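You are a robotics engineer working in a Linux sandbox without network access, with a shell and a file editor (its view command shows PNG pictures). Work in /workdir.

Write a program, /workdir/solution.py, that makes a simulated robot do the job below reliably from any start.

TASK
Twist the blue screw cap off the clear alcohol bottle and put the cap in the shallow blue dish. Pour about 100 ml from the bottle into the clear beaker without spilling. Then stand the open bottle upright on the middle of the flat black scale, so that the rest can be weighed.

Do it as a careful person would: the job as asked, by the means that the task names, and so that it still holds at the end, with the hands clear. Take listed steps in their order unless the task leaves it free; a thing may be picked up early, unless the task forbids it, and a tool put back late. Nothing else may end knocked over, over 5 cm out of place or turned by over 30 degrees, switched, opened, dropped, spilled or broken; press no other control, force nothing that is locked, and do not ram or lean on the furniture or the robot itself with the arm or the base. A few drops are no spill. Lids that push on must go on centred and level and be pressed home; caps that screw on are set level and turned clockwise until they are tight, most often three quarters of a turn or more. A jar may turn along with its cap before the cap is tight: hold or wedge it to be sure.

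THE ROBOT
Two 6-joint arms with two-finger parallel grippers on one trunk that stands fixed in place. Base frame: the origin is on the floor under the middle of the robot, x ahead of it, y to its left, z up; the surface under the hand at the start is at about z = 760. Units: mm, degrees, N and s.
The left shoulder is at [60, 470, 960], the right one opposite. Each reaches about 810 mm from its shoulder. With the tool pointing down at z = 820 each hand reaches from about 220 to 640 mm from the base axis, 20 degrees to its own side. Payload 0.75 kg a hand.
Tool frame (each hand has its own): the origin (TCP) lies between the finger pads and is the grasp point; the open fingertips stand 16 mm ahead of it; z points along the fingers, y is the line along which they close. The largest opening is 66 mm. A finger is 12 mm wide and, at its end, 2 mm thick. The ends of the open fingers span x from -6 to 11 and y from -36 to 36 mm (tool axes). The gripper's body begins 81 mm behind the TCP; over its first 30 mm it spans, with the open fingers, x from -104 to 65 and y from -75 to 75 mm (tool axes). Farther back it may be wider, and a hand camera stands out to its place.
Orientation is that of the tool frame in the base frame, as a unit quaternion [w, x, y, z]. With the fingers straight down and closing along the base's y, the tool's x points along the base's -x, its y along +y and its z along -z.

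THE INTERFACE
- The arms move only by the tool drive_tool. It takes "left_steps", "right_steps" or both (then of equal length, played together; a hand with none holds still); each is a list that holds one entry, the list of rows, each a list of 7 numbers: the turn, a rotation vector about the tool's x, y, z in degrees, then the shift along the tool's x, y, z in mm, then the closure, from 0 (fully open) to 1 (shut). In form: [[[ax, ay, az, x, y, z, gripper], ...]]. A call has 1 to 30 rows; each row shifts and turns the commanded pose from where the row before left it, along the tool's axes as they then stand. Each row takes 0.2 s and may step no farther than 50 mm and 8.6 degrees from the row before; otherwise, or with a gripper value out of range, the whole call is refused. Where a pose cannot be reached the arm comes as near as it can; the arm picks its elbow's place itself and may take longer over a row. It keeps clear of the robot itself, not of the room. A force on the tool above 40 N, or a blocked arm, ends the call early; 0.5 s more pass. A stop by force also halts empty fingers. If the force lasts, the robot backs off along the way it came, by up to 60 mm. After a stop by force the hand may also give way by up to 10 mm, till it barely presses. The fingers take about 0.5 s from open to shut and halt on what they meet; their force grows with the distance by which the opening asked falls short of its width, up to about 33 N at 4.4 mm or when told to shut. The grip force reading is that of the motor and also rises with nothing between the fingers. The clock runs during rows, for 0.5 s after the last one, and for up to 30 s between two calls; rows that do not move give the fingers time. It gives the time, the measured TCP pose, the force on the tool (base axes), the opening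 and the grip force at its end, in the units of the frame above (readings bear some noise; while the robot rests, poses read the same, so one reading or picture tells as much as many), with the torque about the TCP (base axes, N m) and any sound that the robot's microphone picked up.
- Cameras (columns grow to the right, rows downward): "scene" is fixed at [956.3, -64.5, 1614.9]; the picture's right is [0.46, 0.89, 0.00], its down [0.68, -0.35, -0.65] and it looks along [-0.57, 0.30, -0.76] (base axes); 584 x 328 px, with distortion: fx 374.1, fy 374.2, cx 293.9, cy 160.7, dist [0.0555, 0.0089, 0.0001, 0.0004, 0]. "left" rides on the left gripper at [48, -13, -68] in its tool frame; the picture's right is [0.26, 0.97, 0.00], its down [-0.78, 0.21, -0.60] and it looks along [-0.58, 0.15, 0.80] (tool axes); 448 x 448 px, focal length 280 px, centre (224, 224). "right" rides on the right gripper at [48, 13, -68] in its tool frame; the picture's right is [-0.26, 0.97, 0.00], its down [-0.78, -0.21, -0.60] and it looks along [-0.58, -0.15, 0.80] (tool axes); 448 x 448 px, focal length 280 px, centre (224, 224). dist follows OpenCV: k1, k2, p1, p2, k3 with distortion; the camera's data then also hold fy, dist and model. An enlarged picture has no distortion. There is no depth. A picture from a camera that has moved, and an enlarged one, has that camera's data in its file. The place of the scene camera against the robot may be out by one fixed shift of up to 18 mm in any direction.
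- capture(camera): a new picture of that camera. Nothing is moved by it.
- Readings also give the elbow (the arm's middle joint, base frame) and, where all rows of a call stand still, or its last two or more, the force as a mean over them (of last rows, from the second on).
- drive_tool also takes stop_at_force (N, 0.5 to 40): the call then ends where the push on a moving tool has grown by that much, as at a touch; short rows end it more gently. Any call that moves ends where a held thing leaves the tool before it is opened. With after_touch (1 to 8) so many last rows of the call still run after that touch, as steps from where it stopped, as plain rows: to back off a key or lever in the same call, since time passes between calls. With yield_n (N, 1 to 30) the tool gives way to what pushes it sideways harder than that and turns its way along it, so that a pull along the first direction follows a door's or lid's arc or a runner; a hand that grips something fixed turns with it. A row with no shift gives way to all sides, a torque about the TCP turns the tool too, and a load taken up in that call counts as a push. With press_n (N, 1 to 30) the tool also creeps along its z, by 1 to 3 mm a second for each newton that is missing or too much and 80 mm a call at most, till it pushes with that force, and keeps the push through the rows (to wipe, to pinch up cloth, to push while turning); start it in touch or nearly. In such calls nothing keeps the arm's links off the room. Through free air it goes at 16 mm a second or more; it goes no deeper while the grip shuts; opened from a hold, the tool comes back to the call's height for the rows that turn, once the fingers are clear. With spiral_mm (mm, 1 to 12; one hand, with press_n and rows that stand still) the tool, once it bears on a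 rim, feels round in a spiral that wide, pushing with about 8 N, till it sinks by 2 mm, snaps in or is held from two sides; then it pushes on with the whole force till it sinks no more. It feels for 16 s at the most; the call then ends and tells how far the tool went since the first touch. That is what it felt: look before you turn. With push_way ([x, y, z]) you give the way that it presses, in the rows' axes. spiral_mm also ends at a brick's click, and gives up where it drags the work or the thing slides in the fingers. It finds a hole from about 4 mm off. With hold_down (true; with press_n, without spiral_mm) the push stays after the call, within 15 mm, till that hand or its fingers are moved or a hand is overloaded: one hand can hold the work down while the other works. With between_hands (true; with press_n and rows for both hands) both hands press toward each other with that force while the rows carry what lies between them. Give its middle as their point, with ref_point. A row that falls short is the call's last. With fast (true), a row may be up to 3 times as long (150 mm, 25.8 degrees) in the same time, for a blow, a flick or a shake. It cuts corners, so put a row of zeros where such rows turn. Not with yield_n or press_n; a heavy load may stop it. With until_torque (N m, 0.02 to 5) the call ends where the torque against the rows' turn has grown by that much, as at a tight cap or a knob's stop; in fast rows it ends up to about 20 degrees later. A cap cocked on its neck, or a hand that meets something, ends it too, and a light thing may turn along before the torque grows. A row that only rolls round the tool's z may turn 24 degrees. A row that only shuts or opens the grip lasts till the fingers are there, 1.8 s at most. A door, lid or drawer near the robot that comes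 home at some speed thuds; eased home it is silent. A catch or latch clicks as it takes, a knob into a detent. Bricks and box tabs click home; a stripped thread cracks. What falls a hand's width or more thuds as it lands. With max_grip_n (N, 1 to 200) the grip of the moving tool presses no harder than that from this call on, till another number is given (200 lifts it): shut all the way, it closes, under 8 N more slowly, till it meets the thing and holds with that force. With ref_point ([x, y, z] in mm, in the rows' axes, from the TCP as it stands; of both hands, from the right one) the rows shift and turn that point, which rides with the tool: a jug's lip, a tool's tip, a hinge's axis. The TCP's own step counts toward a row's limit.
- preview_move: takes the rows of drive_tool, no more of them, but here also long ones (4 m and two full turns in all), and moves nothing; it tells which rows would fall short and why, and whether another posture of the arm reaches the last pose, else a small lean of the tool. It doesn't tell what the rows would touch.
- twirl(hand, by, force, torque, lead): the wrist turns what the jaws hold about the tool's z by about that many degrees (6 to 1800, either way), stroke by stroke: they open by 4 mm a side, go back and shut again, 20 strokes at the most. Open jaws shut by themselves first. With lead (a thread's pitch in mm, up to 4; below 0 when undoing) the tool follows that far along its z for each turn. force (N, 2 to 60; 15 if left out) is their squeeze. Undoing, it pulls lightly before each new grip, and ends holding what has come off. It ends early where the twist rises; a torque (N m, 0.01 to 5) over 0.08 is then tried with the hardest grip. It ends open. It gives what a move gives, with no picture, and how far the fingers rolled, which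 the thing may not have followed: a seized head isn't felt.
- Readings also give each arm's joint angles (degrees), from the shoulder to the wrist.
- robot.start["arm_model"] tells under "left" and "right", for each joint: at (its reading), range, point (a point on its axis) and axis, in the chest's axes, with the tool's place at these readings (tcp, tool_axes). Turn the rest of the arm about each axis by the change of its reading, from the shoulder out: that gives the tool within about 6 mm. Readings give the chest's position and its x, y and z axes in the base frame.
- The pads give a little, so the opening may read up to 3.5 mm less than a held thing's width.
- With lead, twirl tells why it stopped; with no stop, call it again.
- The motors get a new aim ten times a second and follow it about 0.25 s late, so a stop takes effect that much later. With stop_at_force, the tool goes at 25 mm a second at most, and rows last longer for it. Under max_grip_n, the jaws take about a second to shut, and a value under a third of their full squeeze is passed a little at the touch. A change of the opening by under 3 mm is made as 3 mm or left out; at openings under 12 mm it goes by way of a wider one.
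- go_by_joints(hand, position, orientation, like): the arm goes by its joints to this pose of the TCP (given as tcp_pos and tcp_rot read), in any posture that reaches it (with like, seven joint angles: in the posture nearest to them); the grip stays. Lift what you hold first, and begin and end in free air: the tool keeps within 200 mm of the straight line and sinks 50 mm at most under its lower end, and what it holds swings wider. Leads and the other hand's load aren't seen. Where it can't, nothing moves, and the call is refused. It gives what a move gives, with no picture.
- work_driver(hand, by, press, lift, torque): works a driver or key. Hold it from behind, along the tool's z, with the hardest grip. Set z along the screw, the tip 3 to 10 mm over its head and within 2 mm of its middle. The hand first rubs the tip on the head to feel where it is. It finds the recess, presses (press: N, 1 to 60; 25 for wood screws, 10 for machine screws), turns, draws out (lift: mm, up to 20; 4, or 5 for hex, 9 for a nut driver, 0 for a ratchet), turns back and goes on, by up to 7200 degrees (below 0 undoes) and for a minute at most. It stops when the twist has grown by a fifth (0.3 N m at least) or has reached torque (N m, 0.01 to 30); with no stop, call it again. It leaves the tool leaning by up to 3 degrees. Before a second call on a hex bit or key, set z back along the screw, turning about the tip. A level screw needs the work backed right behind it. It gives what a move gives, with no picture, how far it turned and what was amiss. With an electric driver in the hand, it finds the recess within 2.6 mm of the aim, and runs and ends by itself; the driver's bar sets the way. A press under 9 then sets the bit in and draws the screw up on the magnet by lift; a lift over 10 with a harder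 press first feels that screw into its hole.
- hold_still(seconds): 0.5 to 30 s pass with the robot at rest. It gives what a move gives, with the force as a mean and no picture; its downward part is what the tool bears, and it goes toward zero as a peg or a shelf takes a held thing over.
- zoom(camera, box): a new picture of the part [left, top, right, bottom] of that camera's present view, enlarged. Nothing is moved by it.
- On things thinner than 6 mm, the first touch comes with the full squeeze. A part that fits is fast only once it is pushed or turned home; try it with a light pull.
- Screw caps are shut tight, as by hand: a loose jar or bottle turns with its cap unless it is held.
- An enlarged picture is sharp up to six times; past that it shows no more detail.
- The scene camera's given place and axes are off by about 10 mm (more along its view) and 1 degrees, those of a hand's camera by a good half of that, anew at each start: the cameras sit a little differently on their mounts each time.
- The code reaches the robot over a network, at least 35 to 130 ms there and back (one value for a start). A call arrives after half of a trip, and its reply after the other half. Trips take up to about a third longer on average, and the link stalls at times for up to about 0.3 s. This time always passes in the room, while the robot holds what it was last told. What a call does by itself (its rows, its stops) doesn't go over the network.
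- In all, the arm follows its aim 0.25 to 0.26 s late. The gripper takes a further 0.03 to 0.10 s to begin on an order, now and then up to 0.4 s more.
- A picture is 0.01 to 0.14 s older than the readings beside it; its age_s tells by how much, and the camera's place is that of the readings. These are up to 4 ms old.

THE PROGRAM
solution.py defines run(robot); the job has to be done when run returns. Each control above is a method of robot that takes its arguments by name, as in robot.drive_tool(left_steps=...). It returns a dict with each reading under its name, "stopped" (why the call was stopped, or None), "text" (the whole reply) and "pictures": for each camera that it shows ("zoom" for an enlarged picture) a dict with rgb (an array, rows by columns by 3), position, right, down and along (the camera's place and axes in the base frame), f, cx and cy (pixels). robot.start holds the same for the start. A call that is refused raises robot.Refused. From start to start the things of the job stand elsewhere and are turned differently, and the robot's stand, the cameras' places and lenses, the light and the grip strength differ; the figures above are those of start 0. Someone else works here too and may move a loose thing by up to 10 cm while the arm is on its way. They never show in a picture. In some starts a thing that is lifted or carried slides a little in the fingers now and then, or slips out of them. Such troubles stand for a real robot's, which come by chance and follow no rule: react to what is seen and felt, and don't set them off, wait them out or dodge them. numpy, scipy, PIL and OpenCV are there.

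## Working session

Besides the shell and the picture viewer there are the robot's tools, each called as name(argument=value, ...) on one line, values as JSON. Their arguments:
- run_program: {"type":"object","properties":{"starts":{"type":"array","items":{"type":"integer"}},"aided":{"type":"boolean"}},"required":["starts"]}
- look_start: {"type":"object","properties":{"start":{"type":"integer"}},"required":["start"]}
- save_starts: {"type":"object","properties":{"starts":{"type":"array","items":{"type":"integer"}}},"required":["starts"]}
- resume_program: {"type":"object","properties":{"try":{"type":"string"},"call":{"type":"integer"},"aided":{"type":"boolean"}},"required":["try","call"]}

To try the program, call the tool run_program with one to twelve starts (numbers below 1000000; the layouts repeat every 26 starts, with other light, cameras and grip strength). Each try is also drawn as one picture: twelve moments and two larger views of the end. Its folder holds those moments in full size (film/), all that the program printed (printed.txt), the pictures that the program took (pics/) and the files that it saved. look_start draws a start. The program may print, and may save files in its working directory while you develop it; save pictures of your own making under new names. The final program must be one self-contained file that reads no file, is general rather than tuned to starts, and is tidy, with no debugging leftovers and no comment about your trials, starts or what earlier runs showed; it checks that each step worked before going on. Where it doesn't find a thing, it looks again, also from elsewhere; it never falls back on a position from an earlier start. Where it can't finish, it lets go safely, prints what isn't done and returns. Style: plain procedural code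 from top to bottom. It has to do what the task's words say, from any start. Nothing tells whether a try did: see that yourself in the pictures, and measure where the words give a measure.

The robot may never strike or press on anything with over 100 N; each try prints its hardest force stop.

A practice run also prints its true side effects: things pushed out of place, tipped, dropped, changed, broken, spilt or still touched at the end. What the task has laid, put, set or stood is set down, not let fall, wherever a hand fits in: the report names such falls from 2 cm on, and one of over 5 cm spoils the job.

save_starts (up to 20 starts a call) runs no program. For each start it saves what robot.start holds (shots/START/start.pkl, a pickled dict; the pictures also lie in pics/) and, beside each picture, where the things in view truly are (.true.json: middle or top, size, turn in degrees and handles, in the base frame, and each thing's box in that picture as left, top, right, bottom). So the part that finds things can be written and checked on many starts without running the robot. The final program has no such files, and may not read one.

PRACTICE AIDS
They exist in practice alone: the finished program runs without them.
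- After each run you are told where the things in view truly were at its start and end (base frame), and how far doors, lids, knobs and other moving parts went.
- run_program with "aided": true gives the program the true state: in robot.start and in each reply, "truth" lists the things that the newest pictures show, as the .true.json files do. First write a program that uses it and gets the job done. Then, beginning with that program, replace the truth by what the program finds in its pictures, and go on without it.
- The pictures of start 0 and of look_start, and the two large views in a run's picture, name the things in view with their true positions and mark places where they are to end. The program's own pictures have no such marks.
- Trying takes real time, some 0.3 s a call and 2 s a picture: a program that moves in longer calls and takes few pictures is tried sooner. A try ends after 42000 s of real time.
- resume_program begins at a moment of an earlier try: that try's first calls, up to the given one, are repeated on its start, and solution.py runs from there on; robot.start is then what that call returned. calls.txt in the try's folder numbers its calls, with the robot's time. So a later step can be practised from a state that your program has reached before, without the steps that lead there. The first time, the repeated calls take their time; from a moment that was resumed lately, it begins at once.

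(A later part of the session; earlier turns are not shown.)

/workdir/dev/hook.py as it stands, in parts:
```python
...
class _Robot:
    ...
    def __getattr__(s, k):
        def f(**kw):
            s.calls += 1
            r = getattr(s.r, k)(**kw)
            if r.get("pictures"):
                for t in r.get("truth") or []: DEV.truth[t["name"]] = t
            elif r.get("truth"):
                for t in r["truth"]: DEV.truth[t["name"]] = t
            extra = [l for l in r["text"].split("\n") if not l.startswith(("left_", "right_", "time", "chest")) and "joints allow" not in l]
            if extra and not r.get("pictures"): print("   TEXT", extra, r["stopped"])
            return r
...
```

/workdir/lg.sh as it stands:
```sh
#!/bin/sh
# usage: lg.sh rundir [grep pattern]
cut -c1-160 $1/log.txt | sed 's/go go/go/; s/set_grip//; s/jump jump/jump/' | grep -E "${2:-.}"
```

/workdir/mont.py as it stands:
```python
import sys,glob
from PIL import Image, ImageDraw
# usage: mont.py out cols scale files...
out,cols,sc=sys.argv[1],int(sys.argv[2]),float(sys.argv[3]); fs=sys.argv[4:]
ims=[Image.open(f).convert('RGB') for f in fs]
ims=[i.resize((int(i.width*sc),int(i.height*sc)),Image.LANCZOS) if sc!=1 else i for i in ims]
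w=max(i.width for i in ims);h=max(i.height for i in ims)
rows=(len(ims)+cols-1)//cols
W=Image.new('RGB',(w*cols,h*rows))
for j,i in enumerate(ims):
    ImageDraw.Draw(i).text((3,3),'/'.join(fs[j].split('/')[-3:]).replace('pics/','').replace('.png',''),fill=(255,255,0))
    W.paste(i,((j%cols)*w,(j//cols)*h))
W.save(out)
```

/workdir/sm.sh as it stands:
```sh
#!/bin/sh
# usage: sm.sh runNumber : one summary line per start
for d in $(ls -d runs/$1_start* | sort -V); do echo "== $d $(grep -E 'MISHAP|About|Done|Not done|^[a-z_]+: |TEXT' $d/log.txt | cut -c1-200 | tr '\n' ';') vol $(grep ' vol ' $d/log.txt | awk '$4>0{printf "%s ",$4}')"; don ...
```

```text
start 107: the program ran to its end; ended at 158 s after 130 calls; force stops 1, the hardest at 40 N; side effects: bottle is still touched; picture: runs/034_start107/film.png
truly, at the start (base frame, mm): alcohol bottle middle [476.0, 35.0, 854.0], turned -155.0 degrees; spare dish top [611.0, -30.0, 764.0], turned -90.0 degrees; lab beaker middle [586.0, -167.0, 807.0], turned -163.0 degrees; bench scale pan top [434.0, -120.0, 778.0], turned -90.0 degrees; bench scale tare button middle [330.0, -175.0, 779.0], slid to -0.0 (shut 0.0, open 2.0); lid middle [476.0, 35.0, 943.0], turned -155.0 degrees; bench scale middle [416.0, -120.0, 769.0], turned -90.0 degrees; count button middle [303.0, 98.0, 810.0], slid to -0.0 (shut 0.0, open 6.0); lens cleaning brush middle [550.0, -275.0, 776.0], turned 2.0 degrees; greased lens barrel middle [492.0, -470.0, 872.0], turned -136.0 degrees; greased lens barrel middle [537.0, -460.0, 872.0], turned 155.0 degrees; tester power switch middle [480.0, 350.0, 825.0], turned to 0.0 degrees (shut 0.0, open 24.0); greased lens barrel middle [502.0, -514.0, 872.0], turned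 -128.0 degrees; greased lens barrel middle [547.0, -504.0, 872.0], turned -67.0 degrees; spare blue dish middle [611.0, -30.0, 772.0], turned -90.0 degrees; top blister tray middle [462.0, -546.0, 862.0], turned -77.0 degrees
truly, at the end (base frame, mm): alcohol bottle middle [402.0, -477.0, 1083.0], turned 145.0 degrees; spare dish top [611.0, -30.0, 764.0], turned -90.0 degrees; lab beaker middle [586.0, -167.0, 807.0], turned -163.0 degrees; lid middle [423.0, -475.0, 1170.0], turned 147.0 degrees; greased lens barrel middle [492.0, -470.0, 872.0], turned -136.0 degrees; greased lens barrel middle [502.0, -514.0, 872.0], turned -128.0 degrees; top blister tray middle [462.0, -546.0, 862.0], turned -77.0 degrees; greased lens barrel middle [537.0, -460.0, 872.0], turned 155.0 degrees; greased lens barrel middle [512.0, -558.0, 872.0], turned -8.0 degrees; greased lens barrel middle [547.0, -504.0, 872.0], turned -67.0 degrees; stacked blister tray middle [462.0, -546.0, 842.0], turned -77.0 degrees; greased lens barrel middle [557.0, -548.0, 872.0], turned -133.0 degrees; greased lens barrel middle [522.0, -602.0, 872.0], turned -137.0 degrees; stacked blister tray middle [462.0, -546.0, 822.0], turned -77.0 degrees; greased lens barrel middle [567.0, -592.0, 872.0], turned 8.0 degrees; stacked blister tray middle [462.0, -546.0, 802.0], turned -77.0 degrees
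truly, parts that move: bench scale tare button slides from 0 (shut) to 2 (open) mm: -0 at the start, -0 to -0 on the way, -0 at the end; count button slides from 0 (shut) to 6 (open) mm: -0 at the start, -0 to -0 on the way, -0 at the end; tester power switch turns from 0 (shut) to 24 (open) degrees: 0 at the start, 0 to 0 on the way, 0 at the end; test button slides from 0 (shut) to 4 (open) mm: -0 at the start, -0 to -0 on the way, -0 at the end; zero button slides from 0 (shut) to 4 (open) mm: -0 at the start, -0 to -0 on the way, -0 at the end; tester hood turns from 0 (shut) to 100 (open) degrees: -0 at the start, -0 to -0 on the way, -0 at the end; alcohol pump slides from 0 (shut) to 13 (open) mm: -0 at the start, -0 to -0 on the way, -0 at the end; grease pump slides from 0 (shut) to 13 (open) mm: -0 at the start, -0 to -0 on the way, -0 at the end
MISHAP lift_bottle 56
MISHAP unscrew 97
MISHAP unscrew 103
MISHAP unscrew 109
MISHAP unscrew 115

start 108: the program ran to its end; ended at 193 s after 181 calls; force stops 0; side effects: none; picture: runs/034_start108/film.png
truly, at the start (base frame, mm): alcohol bottle middle [392.0, 100.0, 854.0], turned 83.0 degrees; spare dish top [583.0, 93.0, 764.0], turned 176.0 degrees; lab beaker middle [574.0, -58.0, 807.0], turned -31.0 degrees; bench scale pan top [370.0, -70.0, 778.0], turned -90.0 degrees; lid middle [392.0, 100.0, 943.0], turned 83.0 degrees; zero button middle [303.0, 108.0, 808.0], slid to -0.0 (shut 0.0, open 4.0); count button middle [303.0, 148.0, 810.0], slid to -0.0 (shut 0.0, open 6.0); bench scale tare button middle [266.0, -125.0, 779.0], slid to -0.0 (shut 0.0, open 2.0); bench scale middle [352.0, -70.0, 769.0], turned -90.0 degrees; test button middle [480.0, 285.0, 828.0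], slid to -0.0 (shut 0.0, open 4.0); lens cleaning brush middle [550.0, -225.0, 776.0], turned 2.0 degrees; greased lens barrel middle [492.0, -420.0, 872.0], turned -136.0 degrees
truly, at the end (base frame, mm): alcohol bottle middle [373.0, -71.0, 872.0], turned 61.0 degrees; spare dish top [583.0, 93.0, 764.0], turned 176.0 degrees; lab beaker middle [574.0, -58.0, 807.0], turned -31.0 degrees; top blister tray middle [462.0, -497.0, 862.0], turned -77.0 degrees; greased lens barrel middle [502.0, -464.0, 872.0], turned -128.0 degrees; greased lens barrel middle [492.0, -420.0, 872.0], turned -136.0 degrees; greased lens barrel middle [512.0, -508.0, 872.0], turned -8.0 degrees; stacked blister tray middle [462.0, -497.0, 842.0], turned -77.0 degrees; greased lens barrel middle [547.0, -454.0, 872.0], turned -67.0 degrees; greased lens barrel middle [537.0, -410.0, 872.0], turned 154.0 degrees; greased lens barrel middle [557.0, -498.0, 872.0], turned -133.0 degrees; stacked blister tray middle [462.0, -497.0, 822.0], turned -77.0 degrees; stacked blister tray middle [462.0, -497.0, 802.0], turned -77.0 degrees; tester power switch middle [480.0, 400.0, 825.0], turned to 0.0 degrees (shut 0.0, open 24.0); stacked blister tray middle [462.0, -497.0, 782.0], turned -77.0 degrees; tester hood middle [586.0, 340.0, 862.0], turned to -0.0 degrees (shut 0.0, open 100.0)
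truly, parts that move: zero button slides from 0 (shut) to 4 (open) mm: -0 at the start, -0 to -0 on the way, -0 at the end; count button slides from 0 (shut) to 6 (open) mm: -0 at the start, -0 to -0 on the way, -0 at the end; bench scale tare button slides from 0 (shut) to 2 (open) mm: -0 at the start, -0 to -0 on the way, -0 at the end; test button slides from 0 (shut) to 4 (open) mm: -0 at the start, -0 to -0 on the way, -0 at the end; tester power switch turns from 0 (shut) to 24 (open) degrees: 0 at the start, 0 to 0 on the way, 0 at the end; tester hood turns from 0 (shut) to 100 (open) degrees: -0 at the start, -0 to -0 on the way, -0 at the end; grease pump slides from 0 (shut) to 13 (open) mm: -0 at the start, -0 to -0 on the way, -0 at the end; alcohol pump slides from 0 (shut) to 13 (open) mm: -0 at the start, -0 to -0 on the way, -0 at the end

start 109: the program ran to its end; ended at 301 s after 288 calls; force stops 0; side effects: none; picture: runs/034_start109/film.png
truly, at the start (base frame, mm): alcohol bottle middle [475.0, 120.0, 854.0], turned -106.0 degrees; spare dish top [604.0, 70.0, 764.0], turned -90.0 degrees; lab beaker middle [584.0, -68.0, 807.0], turned -90.0 degrees; bench scale pan top [427.0, -20.0, 778.0], turned -90.0 degrees; lid middle [475.0, 120.0, 943.0], turned -106.0 degrees; bench scale tare button middle [323.0, -75.0, 779.0], slid to -0.0 (shut 0.0, open 2.0); count button middle [303.0, 198.0, 810.0], slid to -0.0 (shut 0.0, open 6.0); zero button middle [303.0, 158.0, 808.0], slid to -0.0 (shut 0.0, open 4.0); bench scale middle [409.0, -20.0, 769.0], turned -90.0 degrees; test button middle [480.0, 335.0, 828.0], slid to -0.0 (shut 0.0, open 4.0); greased lens barrel middle [492.0, -370.0, 872.0], turned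 -136.0 degrees; lens cleaning brush middle [550.0, -175.0, 776.0], turned 2.0 degrees; tester power switch middle [480.0, 450.0, 825.0], turned to 0.0 degrees (shut 0.0, open 24.0); tester hood middle [586.0, 390.0, 862.0], turned to -0.0 degrees (shut 0.0, open 100.0); top blister tray middle [462.0, -446.0, 862.0], turned -77.0 degrees
truly, at the end (base frame, mm): alcohol bottle middle [421.0, 4.0, 872.0], turned -129.0 degrees; spare dish top [604.0, 70.0, 764.0], turned -90.0 degrees; lab beaker middle [584.0, -68.0, 807.0], turned -90.0 degrees; bench scale pan top [427.0, -20.0, 778.0], turned -90.0 degrees; zero button middle [303.0, 158.0, 808.0], slid to -0.0 (shut 0.0, open 4.0); lid middle [598.0, 62.0, 772.0], turned 21.0 degrees; count button middle [303.0, 198.0, 810.0], slid to -0.0 (shut 0.0, open 6.0); spare blue dish middle [604.0, 70.0, 772.0], turned -90.0 degrees; bench scale middle [409.0, -20.0, 769.0], turned -90.0 degrees; test button middle [480.0, 335.0, 828.0], slid to -0.0 (shut 0.0, open 4.0); alcohol pump middle [754.0, 130.0, 918.0], slid to -0.0 (shut 0.0, open 13.0); grease pump middle [751.0, -30.0, 938.0], slid to -0.0 (shut 0.0, open 13.0); tester hood middle [586.0, 390.0, 862.0], turned to -0.0 degrees (shut 0.0, open 100.0); bench scale tare button middle [323.0, -75.0, 779.0], slid to -0.0 (shut 0.0, open 2.0); alcohol dispenser middle [780.0, 130.0, 823.0], turned -90.0 degrees; lens cleaning brush middle [550.0, -175.0, 776.0], turned 2.0 degrees
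truly, parts that move: bench scale tare button slides from 0 (shut) to 2 (open) mm: -0 at the start, -0 to -0 on the way, -0 at the end; count button slides from 0 (shut) to 6 (open) mm: -0 at the start, -0 to -0 on the way, -0 at the end; zero button slides from 0 (shut) to 4 (open) mm: -0 at the start, -0 to -0 on the way, -0 at the end; test button slides from 0 (shut) to 4 (open) mm: -0 at the start, -0 to -0 on the way, -0 at the end; tester power switch turns from 0 (shut) to 24 (open) degrees: 0 at the start, 0 to 0 on the way, 0 at the end; tester hood turns from 0 (shut) to 100 (open) degrees: -0 at the start, -0 to -0 on the way, -0 at the end; alcohol pump slides from 0 (shut) to 13 (open) mm: -0 at the start, -0 to -0 on the way, -0 at the end; grease pump slides from 0 (shut) to 13 (open) mm: -0 at the start, -0 to -0 on the way, -0 at the end
MISHAP pour 143
MISHAP pour 186
MISHAP pour 229
MISHAP pour 272

start 110: the program ran to its end; ended at 235 s after 172 calls; force stops 0; side effects: bottle tipped; clean brush was pushed out of place; bottle was dropped, not set down; picture: runs/034_start110/film.png
truly, at the start (base frame, mm): alcohol bottle middle [474.0, 195.0, 854.0], turned -67.0 degrees; spare dish top [561.0, 55.0, 764.0], turned 30.0 degrees; lab beaker middle [555.0, -84.0, 807.0], turned 168.0 degrees; bench scale pan top [360.0, -20.0, 778.0], turned -90.0 degrees; lid middle [474.0, 195.0, 943.0], turned -67.0 degrees; bench scale tare button middle [256.0, -75.0, 779.0], slid to -0.0 (shut 0.0, open 2.0); bench scale middle [342.0, -20.0, 769.0], turned -90.0 degrees; zero button middle [303.0, 158.0, 808.0], slid to -0.0 (shut 0.0, open 4.0); count button middle [303.0, 198.0, 810.0], slid to -0.0 (shut 0.0,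 open 6.0); test button middle [480.0, 335.0, 828.0], slid to -0.0 (shut 0.0, open 4.0); lens cleaning brush middle [550.0, -175.0, 776.0], turned 2.0 degrees; spare blue dish middle [561.0, 55.0, 772.0], turned 30.0 degrees; greased lens barrel middle [492.0, -370.0, 872.0], turned -136.0 degrees; greased lens barrel middle [537.0, -360.0, 872.0], turned 154.0 degrees
truly, at the end (base frame, mm): alcohol bottle middle [451.0, -262.0, 836.0], turned -163.0 degrees; spare dish top [561.0, 55.0, 764.0], turned 30.0 degrees; lab beaker middle [555.0, -84.0, 807.0], turned 168.0 degrees; bench scale pan top [360.0, -19.0, 778.0], turned -90.0 degrees; top blister tray middle [468.0, -471.0, 862.0], turned -74.0 degrees; greased lens barrel middle [506.0, -436.0, 872.0], turned -126.0 degrees; greased lens barrel middle [518.0, -479.0, 872.0], turned -8.0 degrees; greased lens barrel middle [495.0, -393.0, 872.0], turned -131.0 degrees; lid middle [459.0, -348.0, 870.0], turned 160.0 degrees; greased lens barrel middle [531.0, -524.0, 872.0], turned -136.0 degrees; stacked blister tray middle [462.0, -448.0, 842.0], turned -77.0 degrees; greased lens barrel middle [551.0, -422.0, 872.0], turned -61.0 degrees; greased lens barrel middle [562.0, -466.0, 872.0], turned -131.0 degrees; greased lens barrel middle [539.0, -379.0, 872.0], turned 161.0 degrees; zero button middle [303.0, 158.0, 808.0], slid to -0.0 (shut 0.0, open 4.0); greased lens barrel middle [576.0, -512.0, 872.0], turned 6.0 degrees
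truly, parts that move: bench scale tare button slides from 0 (shut) to 2 (open) mm: -0 at the start, -0 to -0 on the way, -0 at the end; zero button slides from 0 (shut) to 4 (open) mm: -0 at the start, -0 to -0 on the way, -0 at the end; count button slides from 0 (shut) to 6 (open) mm: -0 at the start, -0 to -0 on the way, -0 at the end; test button slides from 0 (shut) to 4 (open) mm: -0 at the start, -0 to -0 on the way, -0 at the end; tester hood turns from 0 (shut) to 100 (open) degrees: -0 at the start, -0 to -0 on the way, -0 at the end; alcohol pump slides from 0 (shut) to 13 (open) mm: -0 at the start, -0 to -0 on the way, -0 at the end; grease pump slides from 0 (shut) to 13 (open) mm: -0 at the start, -0 to -0 on the way, -0 at the end
MISHAP unscrew 91
MISHAP unscrew 112
MISHAP unscrew 132
MISHAP unscrew 159

start 111: the program ran to its end; ended at 163 s after 130 calls; force stops 0; side effects: none; picture: runs/034_start111/film.png
truly, at the start (base frame, mm): alcohol bottle middle [409.0, 237.0, 854.0], turned -69.0 degrees; spare dish top [605.0, 70.0, 764.0], turned -90.0 degrees; lab beaker middle [585.0, -68.0, 807.0], turned -90.0 degrees; bench scale pan top [428.0, -20.0, 778.0], turned -90.0 degrees; lid middle [409.0, 237.0, 943.0], turned -69.0 degrees; bench scale tare button middle [324.0, -75.0, 779.0], slid to -0.0 (shut 0.0, open 2.0); bench scale middle [410.0, -20.0, 769.0], turned -90.0 degrees; zero button middle [303.0, 158.0, 808.0], slid to -0.0 (shut 0.0, open 4.0); count button middle [303.0, 198.0, 810.0], slid to -0.0 (shut 0.0, open 6.0); test button middle [480.0, 335.0, 828.0], slid to -0.0 (shut 0.0, open 4.0); lens cleaning brush middle [550.0, -175.0, 776.0], turned 2.0 degrees; greased lens barrel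 middle [492.0, -370.0, 872.0], turned -136.0 degrees; greased lens barrel middle [537.0, -360.0, 872.0], turned 154.0 degrees
truly, at the end (base frame, mm): alcohol bottle middle [411.0, 237.0, 854.0], turned -69.0 degrees; spare dish top [605.0, 70.0, 764.0], turned -90.0 degrees; lab beaker middle [585.0, -68.0, 807.0], turned -90.0 degrees; bench scale pan top [428.0, -20.0, 778.0], turned -90.0 degrees; lid middle [411.0, 237.0, 943.0], turned -69.0 degrees; test button middle [480.0, 335.0, 828.0], slid to -0.0 (shut 0.0, open 4.0); count button middle [303.0, 198.0, 810.0], slid to -0.0 (shut 0.0, open 6.0); top blister tray middle [462.0, -447.0, 862.0], turned -77.0 degrees; zero button middle [303.0, 158.0, 808.0], slid to -0.0 (shut 0.0, open 4.0); greased lens barrel middle [512.0, -458.0, 872.0], turned -8.0 degrees; greased lens barrel middle [502.0, -414.0, 872.0], turned -128.0 degrees; greased lens barrel middle [522.0, -502.0, 872.0], turned -137.0 degrees; greased lens barrel middle [492.0, -370.0, 872.0], turned -136.0 degrees; stacked blister tray middle [462.0, -447.0, 842.0], turned -77.0 degrees; tester hood middle [586.0, 390.0, 862.0], turned to -0.0 degrees (shut 0.0, open 100.0); greased lens barrel middle [557.0, -448.0, 872.0], turned -133.0 degrees
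truly, parts that move: bench scale tare button slides from 0 (shut) to 2 (open) mm: -0 at the start, -0 to -0 on the way, -0 at the end; zero button slides from 0 (shut) to 4 (open) mm: -0 at the start, -0 to -0 on the way, -0 at the end; count button slides from 0 (shut) to 6 (open) mm: -0 at the start, -0 to -0 on the way, -0 at the end; test button slides from 0 (shut) to 4 (open) mm: -0 at the start, -0 to -0 on the way, -0 at the end; tester power switch turns from 0 (shut) to 24 (open) degrees: 0 at the start, 0 to 0 on the way, 0 at the end; tester hood turns from 0 (shut) to 100 (open) degrees: -0 at the start, -0 to -0 on the way, -0 at the end; grease pump slides from 0 (shut) to 13 (open) mm: -0 at the start, -0 to -0 on the way, -0 at the end; alcohol pump slides from 0 (shut) to 13 (open) mm: -0 at the start, -0 to -0 on the way, -0 at the end
MISHAP hand_over 60
MISHAP hand_over 78
MISHAP hand_over 97
MISHAP hand_over 114
```

```bash
cd /workdir; ./sm.sh 034
```

```text
== runs/034_start100 hand_over: a thing is no longer where it was seen;MISHAP;hand_over: a thing is no longer where it was seen;MISHAP;About 131 ml are in the beaker.;Done.; vol 81 126 131 
== runs/034_start101    TEXT ['stopped in row 6 (left hand): the held thing left the tool; the commanded pose is now the measured one'] stopped in row 6 (left hand): the held thing left the tool; the commanded pose is now;unscrew: the left arm did not get through (stopped in row 6 (left hand): the held thing left the tool; the commanded pose is now the measured one);MISHAP;   TEXT ['stopped in row 6 (left hand): the held thing left the tool; the commanded pose is now the measured one'] stopped in row 6 (left hand): the held thing left the tool; the commanded pose is now;unscrew: the left arm did not get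 through (stopped in row 6 (left hand): the held thing left the tool; the commanded pose is now the measured one);MISHAP;unscrew: a thing is no longer where it was seen;MISHAP;unscrew: a thing is no longer where it was seen;MISHAP;Not done: twist the cap off; put the cap in the dish; pour 100 ml into the beaker; stand the bottle on the scale; vol 
== runs/034_start102 hand_over: a thing is no longer where it was seen;MISHAP;hand_over: a thing is no longer where it was seen;MISHAP;hand_over: a thing is no longer where it was seen;MISHAP;hand_over: a thing is no longer where it was seen;MISHAP;Not done: twist the cap off; put the cap in the dish; pour 100 ml into the beaker; stand the bottle on the scale; vol 
== runs/034_start103    TEXT ['heard: thud'] None;   TEXT ['stopped in row 4 (left hand): the held thing left the tool; the commanded pose is now the measured one'] stopped in row 4 (left hand): the held thing left the tool; the commanded pose is now;unscrew: the left arm did not get through (stopped in row 4 (left hand): the held thing left the tool; the commanded pose is now the measured one);MISHAP;   TEXT ['stops so far: 1, the hardest at 40 N', 'stopped in row 14 (left hand): the force on the tool passed its limit at 40 N (the readings are from after the stop); the commanded pose is now the me;pick_up_cap: the left arm did not get through (stopped in row 14 (left hand): the force on the tool passed its limit at 40 N (the readings are from after the stop); the commanded pose is now the measu;MISHAP;   TEXT ['stops so far: 1, the hardest at 40 N'] None;   TEXT ['stops so far: 1, the hardest at 40 N'] None;   TEXT ['stops so far: 1, the hardest at 40 N'] None;   TEXT ['stops so far: 1, the hardest at 40 N'] None;   TEXT ['stops so far: 1, the hardest at 40 N'] None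;   TEXT ['stops so far: 1, the hardest at 40 N'] None;   TEXT ['stops so far: 1, the hardest at 40 N'] None;   TEXT ['stops so far: 1, the hardest at 40 N'] None;   TEXT ['stops so far: 1, the hardest at 40 N'] None;   TEXT ['stops so far: 1, the hardest at 40 N'] None;   TEXT ['stops so far: 1, the hardest at 40 N'] None;   TEXT ['stops so far: 1, the hardest at 40 N'] None;   TEXT ['stops so far: 1, the hardest at 40 N'] None;   TEXT ['stops so far: 2, the hardest at 40 N', 'stopped in row 3 (left hand): the force on the tool passed its limit at 40 N (the readings are from after the stop) (hand on the other arm); the comma;pick_up_cap: the left arm did not get through (stopped in row 3 (left hand): the force on the tool passed its limit at 40 N (the readings are from after the stop) (hand on the other arm); the commande;MISHAP;   TEXT ['stops so far: 2, the hardest at 40 N'] None;   TEXT ['stops so far: 2, the hardest at 40 N'] None;   TEXT ['stops so far: 2, the hardest at 40 N'] None;   TEXT ['stops so far: 2, the hardest at 40 N'] None;   TEXT ['stops so far: 2, the hardest at 40 N'] None;   TEXT ['stops so far: 2, the hardest at 40 N'] None;   TEXT ['stops so far: 2, the hardest at 40 N'] None;   TEXT ['stops so far: 2, the hardest at 40 N'] None;   TEXT ['stops so far: 2, the hardest at 40 N'] None;   TEXT ['stops so far: 2, the hardest at 40 N'] None;   TEXT ['stops so far: 2, the hardest at 40 N'] None;   TEXT ['stops so far: 2, the hardest at 40 N'] None;   TEXT ['stops so far: 2, the hardest at 40 N'] None;   TEXT ['stops so far: 2, the hardest at 40 N'] None;   TEXT ['stops so far: 3, the hardest at 40 N', 'stopped in row 4 (left hand): the force on the tool passed its limit at 40 N (the readings are from after the stop) (hand on the other arm); the comma;pick_up_cap: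 the left arm did not get through (stopped in row 4 (left hand): the force on the tool passed its limit at 40 N (the readings are from after the stop) (hand on the other arm); the commande;MISHAP;   TEXT ['stops so far: 3, the hardest at 40 N'] None;   TEXT ['stops so far: 3, the hardest at 40 N'] None;   TEXT ['stops so far: 3, the hardest at 40 N'] None;   TEXT ['stops so far: 3, the hardest at 40 N'] None;   TEXT ['stops so far: 3, the hardest at 40 N'] None;   TEXT ['stops so far: 3, the hardest at 40 N'] None;   TEXT ['stops so far: 3, the hardest at 40 N'] None;   TEXT ['stops so far: 3, the hardest at 40 N'] None;   TEXT ['stops so far: 3, the hardest at 40 N'] None;   TEXT ['stops so far: 3, the hardest at 40 N'] None;   TEXT ['stops so far: 3, the hardest at 40 N'] None;   TEXT ['stops so far: 3, the hardest at 40 N'] None;   TEXT ['stops so far: 3, the hardest at 40 N'] None;   TEXT ['stops so far: 3, the hardest at 40 N'] None;   TEXT ['stops so far: 4, the hardest at 42 N', 'stopped in row 3 (left hand): the force on the tool passed its limit at 42 N (the readings are from after the stop) (hand on the other arm); the comma;pick_up_cap: the left arm did not get through (stopped in row 3 (left hand): the force on the tool passed its limit at 42 N (the readings are from after the stop) (hand on the other arm); the commande;MISHAP;   TEXT ['stops so far: 4, the hardest at 42 N'] None;   TEXT ['stops so far: 4, the hardest at 42 N'] None;   TEXT ['stops so far: 5, the hardest at 42 N', 'stopped in row 7 (right hand): the force on the tool passed its limit at 40 N (the readings are from after the stop) (hand on the other arm); the comm;back_off: the right arm did not get through (stopped in row 7 (right hand): the force on the tool passed its limit at 40 N (the readings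 are from after the stop) (hand on the other arm); the commanded;MISHAP;   TEXT ['stops so far: 5, the hardest at 42 N'] None;   TEXT ['stops so far: 6, the hardest at 42 N', 'stopped in row 6 (right hand): the force on the tool passed its limit at 40 N (the readings are from after the stop); the commanded pose is now the me;back_off: the right arm did not get through (stopped in row 6 (right hand): the force on the tool passed its limit at 40 N (the readings are from after the stop); the commanded pose is now the measure;MISHAP;   TEXT ['stops so far: 7, the hardest at 42 N', 'stopped in row 4 (right hand): the force on the tool passed its limit at 40 N (the readings are from after the stop) (hand on the other arm); the comm;let_go: the right arm did not get through (stopped in row 4 (right hand): the force on the tool passed its limit at 40 N (the readings are from after the stop) (hand on the other arm); the commanded p;MISHAP;   TEXT ['stops so far: 7, the hardest at 42 N'] None;   TEXT ['stops so far: 7, the hardest at 42 N'] None;   TEXT ['stops so far: 7, the hardest at 42 N'] None;   TEXT ['stops so far: 7, the hardest at 42 N'] None;   TEXT ['stops so far: 7, the hardest at 42 N'] None;   TEXT ['stops so far: 7, the hardest at 42 N'] None;   TEXT ['stops so far: 8, the hardest at 42 N', 'stopped in row 3 (right hand): the force on the tool passed its limit at 40 N (the readings are from after the stop); the commanded pose is now the me;let_go: the right arm did not get through (stopped in row 3 (right hand): the force on the tool passed its limit at 40 N (the readings are from after the stop); the commanded pose is now the measured ;MISHAP;Not done: put the cap in the dish; pour 100 ml into the beaker; stand the bottle on the scale; vol 
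== runs/034_start104    TEXT ['stopped in row 5 (left hand): the held thing left the tool; the commanded pose is now the measured one'] stopped in row 5 (left hand): the held thing left the tool; the commanded pose is now;unscrew: the left arm did not get through (stopped in row 5 (left hand): the held thing left the tool; the commanded pose is now the measured one);MISHAP;pick_up_cap: it found no way there; nothing moved;MISHAP;pick_up_cap: the cap is not to be seen;MISHAP;pick_up_cap: the cap is not to be seen;MISHAP;pick_up_cap: the cap is not to be seen;MISHAP;Not done: put the cap in the dish; pour 100 ml into the beaker; stand the bottle on the scale; vol 
== runs/034_start105    TEXT ['stopped in row 5 (left hand): the held thing left the tool; the commanded pose is now the measured one'] stopped in row 5 (left hand): the held thing left the tool; the commanded pose is now;unscrew: the left arm did not get through (stopped in row 5 (left hand): the held thing left the tool; the commanded pose is now the measured one);MISHAP;About 119 ml are in the beaker.;Done.; vol 66 109 119 
== runs/034_start106 About 109 ml are in the beaker.;Done.; vol 47 76 80 83 104 109 
== runs/034_start107    TEXT ['stops so far: 1, the hardest at 40 N', 'stopped in row 6 (left hand): the force on the tool passed its limit at 40 N (the readings are from after the stop); the commanded pose is now the mea;lift_bottle: the left arm did not get through (stopped in row 6 (left hand): the force on the tool passed its limit at 40 N (the readings are from after the stop); the commanded pose is now the measur;MISHAP;   TEXT ['stops so far: 1, the hardest at 40 N'] None;   TEXT ['stops so far: 1, the hardest at 40 N'] None;   TEXT ['stops so far: 1, the hardest at 40 N'] None;   TEXT ['stops so far: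 1, the hardest at 40 N'] None;   TEXT ['stops so far: 1, the hardest at 40 N'] None;   TEXT ['stops so far: 1, the hardest at 40 N'] None;   TEXT ['stops so far: 1, the hardest at 40 N'] None;   TEXT ['stops so far: 1, the hardest at 40 N'] None;   TEXT ['stops so far: 1, the hardest at 40 N'] None;   TEXT ['stops so far: 1, the hardest at 40 N'] None;   TEXT ['stops so far: 1, the hardest at 40 N'] None;   TEXT ['stops so far: 1, the hardest at 40 N'] None;   TEXT ['stops so far: 1, the hardest at 40 N'] None;   TEXT ['stops so far: 1, the hardest at 40 N'] None;   TEXT ['stops so far: 1, the hardest at 40 N'] None;   TEXT ['stops so far: 1, the hardest at 40 N'] None;   TEXT ['stops so far: 1, the hardest at 40 N'] None;   TEXT ['stops so far: 1, the hardest at 40 N'] None;   TEXT ['stops so far: 1, the hardest at 40 N'] None;   TEXT ['stops so far: 1, the hardest at 40 N'] None;   TEXT ['stops so far: 1, the hardest at 40 N'] None;   TEXT ['stops so far: 1, the hardest at 40 N'] None;   TEXT ['stops so far: 1, the hardest at 40 N'] None;   TEXT ['stops so far: 1, the hardest at 40 N'] None;   TEXT ['stops so far: 1, the hardest at 40 N'] None;   TEXT ['stops so far: 1, the hardest at 40 N'] None;   TEXT ['stops so far: 1, the hardest at 40 N'] None;   TEXT ['stops so far: 1, the hardest at 40 N'] None;   TEXT ['stops so far: 1, the hardest at 40 N'] None;   TEXT ['stops so far: 1, the hardest at 40 N'] None;   TEXT ['stops so far: 1, the hardest at 40 N'] None;   TEXT ['stops so far: 1, the hardest at 40 N', 'stopped in row 4 (left hand): the held thing left the tool; the commanded pose is now the measured one'] stopped in row 4 (left hand): the held thing ;unscrew: the left arm did not get through (stopped in row 4 (left hand): the held thing left the tool; the commanded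 pose is now the measured one);MISHAP;   TEXT ['stops so far: 1, the hardest at 40 N'] None;   TEXT ['stops so far: 1, the hardest at 40 N'] None;   TEXT ['stops so far: 1, the hardest at 40 N'] None;   TEXT ['stops so far: 1, the hardest at 40 N'] None;   TEXT ['stops so far: 1, the hardest at 40 N'] None;unscrew: a thing is no longer where it was seen;MISHAP;   TEXT ['stops so far: 1, the hardest at 40 N'] None;   TEXT ['stops so far: 1, the hardest at 40 N'] None;   TEXT ['stops so far: 1, the hardest at 40 N'] None;   TEXT ['stops so far: 1, the hardest at 40 N'] None;   TEXT ['stops so far: 1, the hardest at 40 N'] None;unscrew: a thing is no longer where it was seen;MISHAP;   TEXT ['stops so far: 1, the hardest at 40 N'] None;   TEXT ['stops so far: 1, the hardest at 40 N'] None;   TEXT ['stops so far: 1, the hardest at 40 N'] None;   TEXT ['stops so far: 1, the hardest at 40 N'] None;   TEXT ['stops so far: 1, the hardest at 40 N'] None;unscrew: a thing is no longer where it was seen;MISHAP;   TEXT ['stops so far: 1, the hardest at 40 N'] None;   TEXT ['stops so far: 1, the hardest at 40 N'] None;   TEXT ['stops so far: 1, the hardest at 40 N'] None;   TEXT ['stops so far: 1, the hardest at 40 N'] None;   TEXT ['stops so far: 1, the hardest at 40 N'] None;   TEXT ['stops so far: 1, the hardest at 40 N'] None;   TEXT ['stops so far: 1, the hardest at 40 N'] None;   TEXT ['stops so far: 1, the hardest at 40 N'] None;   TEXT ['stops so far: 1, the hardest at 40 N'] None;   TEXT ['stops so far: 1, the hardest at 40 N'] None;   TEXT ['stops so far: 1, the hardest at 40 N'] None;   TEXT ['stops so far: 1, the hardest at 40 N'] None;   TEXT ['stops so far: 1, the hardest at 40 N'] None;   TEXT ['stops so far: 1, the hardest at 40 N'] None;   TEXT ['stops so far: 1, the hardest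 at 40 N'] None;Not done: twist the cap off; put the cap in the dish; pour 100 ml into the beaker; stand the bottle on the scale; vol 
== runs/034_start108 About 126 ml are in the beaker.;Done.; vol 37 116 126 
== runs/034_start109    TEXT ['right hand out of reach, approached as far as the arm can: row 1 (row 1: joint 6 at its end (1 is at the shoulder); short by 14.0 mm and 5.0 degrees)'] None;pour: the right arm did not get through (out of reach);MISHAP;   TEXT ['right hand out of reach, approached as far as the arm can: row 1 (row 1: joint 6 at its end (1 is at the shoulder); short by 6.0 mm and 3.0 degrees)'] None;pour: the right arm did not get through (out of reach);MISHAP;   TEXT ['right hand out of reach, approached as far as the arm can: row 1 (row 1: joint 6 at its end (1 is at the shoulder); short by 5.0 mm and 4.0 degrees)'] None;pour: the right arm did not get through (out of reach);MISHAP;   TEXT ['right hand out of reach, approached as far as the arm can: row 1 (row 1: joint 6 at its end (1 is at the shoulder); short by 17.0 mm and 4.0 degrees)'] None;pour: the right arm did not get through (out of reach);MISHAP;Not done: pour 100 ml into the beaker; stand the bottle on the scale; vol 
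== runs/034_start110    TEXT ['stopped in row 5 (left hand): the held thing left the tool; the commanded pose is now the measured one'] stopped in row 5 (left hand): the held thing left the tool; the commanded pose is now;unscrew: the left arm did not get through (stopped in row 5 (left hand): the held thing left the tool; the commanded pose is now the measured one);MISHAP;   TEXT ['stopped in row 6 (left hand): the held thing left the tool; the commanded pose is now the measured one'] stopped in row 6 (left hand): the held thing left the tool; the commanded pose is now;unscrew: the left arm did not get through (stopped in row 6 (left hand): the held thing left the tool; the commanded pose is now the measured one);MISHAP;   TEXT ['stopped in row 5 (left hand): the held thing left the tool; the commanded pose is now the measured one'] stopped in row 5 (left hand): the held thing left the tool; the commanded pose is now;unscrew: the left arm did not get through (stopped in row 5 (left hand): the held thing left the tool; the commanded pose is now the measured one);MISHAP;unscrew: the left hand lost the cap;MISHAP;   TEXT ['heard: thud'] None;Not done: twist the cap off; put the cap in the dish; pour 100 ml into the beaker; stand the bottle on the scale; vol 
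== runs/034_start111 hand_over: a thing is no longer where it was seen;MISHAP;hand_over: a thing is no longer where it was seen;MISHAP;hand_over: a thing is no longer where it was seen;MISHAP;hand_over: a thing is no longer where it was seen;MISHAP;Not done: twist the cap off; put the cap in the dish; pour 100 ml into the beaker; stand the bottle on the scale; vol 
```

```bash
cd /workdir; for s in 101 103 104 105; do echo == $s; ./lg.sh runs/034_start$s | sed -n '/STEP unscrew/,/MISHAP/p' | head -40 | sed '/MISHAP/q' | grep -E 'grip|unscrew|see' | cut -c1-128; done
```

```text
== 101
STEP unscrew
STATE 066_unscrew 66
#67 go unscrew t=69 l [ 278  104 1116] miss=[0 2 4] 0.8 F=[ 5 -6  6] w=65.9 alco[308  62 934]/1 lid[ 308   63 1023]/1
#68 see 22 see_held_bottle bottle m=0.63 pos=[314  43 844] d=[  9.8 -12.9   6.3] lean=[-1.9  2.5]
#71 see 23 pinch_cap cap m=0.99 pos=[313  42 840] d=[-1.8 -0.4 -4.1] lean=[-1.9  2.5]
#73 see 24 pinch_cap cap m=0.90 pos=[312  43 839] d=[-0.5  0.9 -1.7] lean=[-1.9  2.5]
#75 see 25 pinch_cap cap m=0.81 pos=[311  45 840] d=[-1.1  1.7  0.9] lean=[-1.9  2.5]
#78 grip1 pinch_cap t=79 l [ 305   54 1034] miss=[0 0 0] 0.0 F=[ 6 -9  5] w=32.6 alco[307  62 931]/0 lid[ 307   63 1021]/0
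#79 grip0.25 unscrew t=80 l [ 305   54 1034] miss=[0 0 0] 0.0 F=[1 0 0] w=49.6 alco[307  62 931]/0 lid[ 307   63 1021]/0
#81 grip1 unscrew t=83 l [ 305   54 1034] miss=[0 0 0] 0.0 F=[ 6 -9  4] w=32.3 alco[307  62 931]/0 lid[ 307   62 1020]/0
#83 grip0.25 unscrew t=88 l [ 306   54 1035] miss=[0 0 0] 0.0 F=[ 4 -5  3] w=49.3 alco[307  58 927]/6 lid[ 311   66 1019]/6
#85 grip1 unscrew t=93 l [ 306   55 1035] miss=[0 0 0] 0.0 F=[-1  3  0] w=32.3 alco[307  60 927]/2 lid[ 308   62 1019]/2
unscrew: the left arm did not get through (stopped in row 6 (left hand): the held thing left the tool; the commanded pose is now
== 103
STEP unscrew
STATE 069_unscrew 69
#70 go unscrew t=72 l [ 272  102 1122] miss=[0 1 1] 0.3 F=[  6 -10   7] w=65.9 alco[302  61 936]/0 lid[ 302   62 1026]/0
#71 see 21 see_held_bottle bottle m=0.68 pos=[313  57 845] d=[ 7.4 -5.1  1.9] lean=[-1.7  0.6]
#74 see 22 pinch_cap cap m=0.97 pos=[312  53 843] d=[-1.3 -3.5 -1.3] lean=[-1.7  0.6]
#76 see 23 pinch_cap cap m=0.83 pos=[310  53 843] d=[-1.8  0.1 -0.7] lean=[-1.7  0.6]
#80 see 24 pinch_cap cap m=0.83 pos=[309  53 842] d=[-0.8 -0.  -1.2] lean=[-1.7  0.6]
#82 grip1 pinch_cap t=83 l [ 304   56 1036] miss=[0 0 0] 0.0 F=[-2  4  1] w=32.2 alco[302  61 935]/1 lid[ 302   62 1024]/1
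#83 grip0.25 unscrew t=84 l [ 303   55 1036] miss=[0 0 0] 0.0 F=[-3  3 -3] w=49.2 alco[302  61 935]/1 lid[ 300   61 1024]/1
#85 grip1 unscrew t=87 l [ 303   56 1036] miss=[0 0 0] 0.0 F=[ 1 -2 -1] w=32.2 alco[302  61 934]/1 lid[ 300   61 1024]/1
#87 grip0.25 unscrew t=92 l [ 304   56 1037] miss=[0 0 0] 0.0 F=[-2  5 -4] w=50.0 alco[302  58 931]/6 lid[386  94 778]/78
#89 grip1 unscrew t=96 l [ 306   57 1037] miss=[0 0 0] 0.0 F=[-2  7  0] w=25.5 alco[302  59 931]/2 lid[353  98 768]/180
unscrew: the left arm did not get through (stopped in row 4 (left hand): the held thing left the tool; the commanded pose is now
== 104
STEP unscrew
STATE 069_unscrew 69
#70 go unscrew t=73 l [ 274  103 1122] miss=[-1  2  3] 0.4 F=[ 5 -6  4] w=65.9 alco[300  44 935]/3 lid[ 302   48 1024]/3
#71 see 21 see_held_bottle bottle m=0.66 pos=[282  48 839] d=[-21.2   1.5   1.3] lean=[5.1 2.2]
#74 see 22 pinch_cap cap m=0.91 pos=[285  47 842] d=[ 2.5 -0.9  2.4] lean=[5.1 2.2]
#76 see 23 pinch_cap cap m=0.83 pos=[286  46 841] d=[ 1.2 -0.6 -0.2] lean=[5.1 2.2]
#79 see 24 pinch_cap cap m=0.86 pos=[288  46 840] d=[ 1.7 -0.3 -1.2] lean=[5.1 2.2]
#81 grip1 pinch_cap t=83 l [ 305   54 1034] miss=[0 0 0] 0.0 F=[ 5 -7  3] w=32.3 alco[299  44 934]/3 lid[ 301   48 1023]/3
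#82 grip0.25 unscrew t=84 l [ 305   54 1034] miss=[0 0 0] 0.0 F=[ 5 -7  4] w=49.3 alco[299  44 934]/3 lid[ 301   48 1023]/3
#84 grip1 unscrew t=88 l [ 305   53 1035] miss=[0 0 0] 0.0 F=[ 1 -1  1] w=32.5 alco[299  44 933]/2 lid[ 301   47 1023]/2
#86 grip0.25 unscrew t=92 l [ 306   54 1035] miss=[0 0 0] 0.0 F=[-4  6 -3] w=49.1 alco[300  41 930]/8 lid[ 305   52 1022]/8
#88 grip1 unscrew t=97 l [ 307   54 1037] miss=[0 0 0] 0.0 F=[-1  2  0] w=31.8 alco[299  42 930]/4 lid[ 301   48 1023]/4
unscrew: the left arm did not get through (stopped in row 5 (left hand): the held thing left the tool; the commanded pose is now
== 105
STEP unscrew
STATE 070_unscrew 70
#71 go unscrew t=75 l [ 280  111 1124] miss=[0 3 0] 0.3 F=[-2  3 -4] w=65.5 alco[302  59 935]/1 lid[ 301   59 1025]/1
#72 see 23 see_held_bottle bottle m=0.65 pos=[306  59 844] d=[ 1.8 -2.   4.8] lean=[-0.9 -0.4]
#75 see 24 pinch_cap cap m=0.91 pos=[305  57 842] d=[-0.6 -1.8 -2.3] lean=[-0.9 -0.4]
#77 see 25 pinch_cap cap m=0.76 pos=[305  57 841] d=[-0.2 -0.4 -1. ] lean=[-0.9 -0.4]
#79 see 26 pinch_cap cap m=0.80 pos=[304  58 842] d=[-1.6  0.8  1.1] lean=[-0.9 -0.4]
#81 grip1 pinch_cap t=84 l [ 301   56 1037] miss=[0 0 0] 0.0 F=[ 6 -6  1] w=32.4 alco[301  59 933]/1 lid[ 300   59 1023]/1
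#82 grip0.25 unscrew t=86 l [ 301   56 1036] miss=[0 0 0] 0.0 F=[ 2 -4  3] w=49.7 alco[301  59 933]/1 lid[ 300   59 1023]/1
#84 grip1 unscrew t=89 l [ 301   57 1036] miss=[0 0 0] 0.0 F=[  6 -12   4] w=32.0 alco[301  60 933]/1 lid[ 299   58 1022]/1
#86 grip0.25 unscrew t=94 l [ 302   58 1037] miss=[0 0 0] 0.0 F=[ 5 -8  3] w=49.0 alco[302  57 929]/4 lid[ 304   63 1021]/4
#88 grip1 unscrew t=98 l [ 302   58 1037] miss=[0 0 0] 0.0 F=[ 2 -3  0] w=32.0 alco[301  58 929]/1 lid[ 301   59 1021]/1
unscrew: the left arm did not get through (stopped in row 5 (left hand): the held thing left the tool; the commanded pose is now
```

```bash
cd /workdir; sed -i 's/if extra and not r.get("pictures"): print("   TEXT", extra, r\["stopped"\])/extra = [l for l in extra if not l.startswith(("stops so far", "stopped in"))]\n            if extra and not r.get("pictures"): print("   TEXT", extra)/' dev/hook.py; sed -i "s/cut -c1-200/cut -c1-110/; s/|TEXT//; s/MISHAP|//" sm.sh; for s in 100 102 111; do grep -E 'see .* grip_body' runs/034_start$s/log.txt | head -5 | cut -c1-110; grep -m1 'go grip_body' runs/034_start$s/log.txt | cut -c1-140; done; grep -l twirl dev/*.py; f() { ls runs/034_start$1/fit_*_bottle.jpg | tail -n $2 | head -n $3; }; python3 mont.py /tmp/m.png 4 0.9 $(f 102 1 1) $(f 111 2 2) runs/034_start100/fit_$(grep -m1 -E 'see .* grip_body' runs/034_start100/log.txt | awk '{print $3}')_bottle.jpg
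```

```text
#53 see 20 grip_body bottle m=0.33 pos=[320  40 852] d=[ 15.9 -16.6   3.9] lean=[4.3 0.8]
#62 see 21 grip_body bottle m=0.35 pos=[325  20 852] d=[ 20.2 -35.4   1.7] lean=[6.2 1.9]
#71 see 22 grip_body bottle m=0.38 pos=[319  38 856] d=[ 13.  -16.7   5.7] lean=[ 3.3 -2.8]
#73 see 23 grip_body bottle m=0.66 pos=[315  54 859] d=[-3.4 15.5  2.7] lean=[ 2.7 -2.5]
#76 see 24 grip_body bottle m=0.71 pos=[315  53 856] d=[-0.6 -0.2 -2.5] lean=[ 2.6 -2.3]
#52 go grip_body t=49 r [ 256  -48 1010] miss=[0 0 1] 0.2 F=[ 0  2 -1] w=66.0 alco[309  60 938]/1 lid[ 309   61 1028]/1
#53 see 18 grip_body bottle m=0.31 pos=[318  24 837] d=[ 12.8 -29.8  -4.9] lean=[2.3 7.4]
#62 see 19 grip_body bottle m=0.33 pos=[320  32 836] d=[ 13.5 -24.3  -4.4] lean=[1.6 5. ]
#71 see 20 grip_body bottle m=0.31 pos=[311  34 837] d=[  4.8 -22.4  -4.1] lean=[-0.1  6.7]
#80 see 21 grip_body bottle m=0.33 pos=[316  24 836] d=[  8.6 -32.9  -4.7] lean=[3.1 7.8]
#52 go grip_body t=53 r [ 254  -51 1002] miss=[-1  0 -1] 0.4 F=[-2 -2 -1] w=66.0 alco[301  55 938]/1 lid[ 301   57 1028]/1
#53 see 18 grip_body bottle m=0.64 pos=[295  68 850] d=[-8.3 13.9  5.1] lean=[-2.3 -1.3]
#55 see 19 grip_body bottle m=0.56 pos=[295  69 849] d=[-0.1  0.2 -0.2] lean=[-2.3 -1.2]
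#58 see 20 grip_body bottle m=0.43 pos=[297  68 849] d=[ 1.3 -0.5 -0.9] lean=[-2.3 -1. ]
#60 see 21 grip_body bottle m=0.28 pos=[298  68 848] d=[ 1.2 -0.6 -0.8] lean=[-2.3 -1. ]
#69 see 22 grip_body bottle m=0.66 pos=[297  68 851] d=[-7.5 13.3  5.2] lean=[-2.6 -1.1]
#52 go grip_body t=51 r [ 255  -50 1005] miss=[0 0 0] 0.3 F=[ 3  3 -4] w=66.0 alco[309  56 935]/1 lid[ 308   56 1024]/1
```

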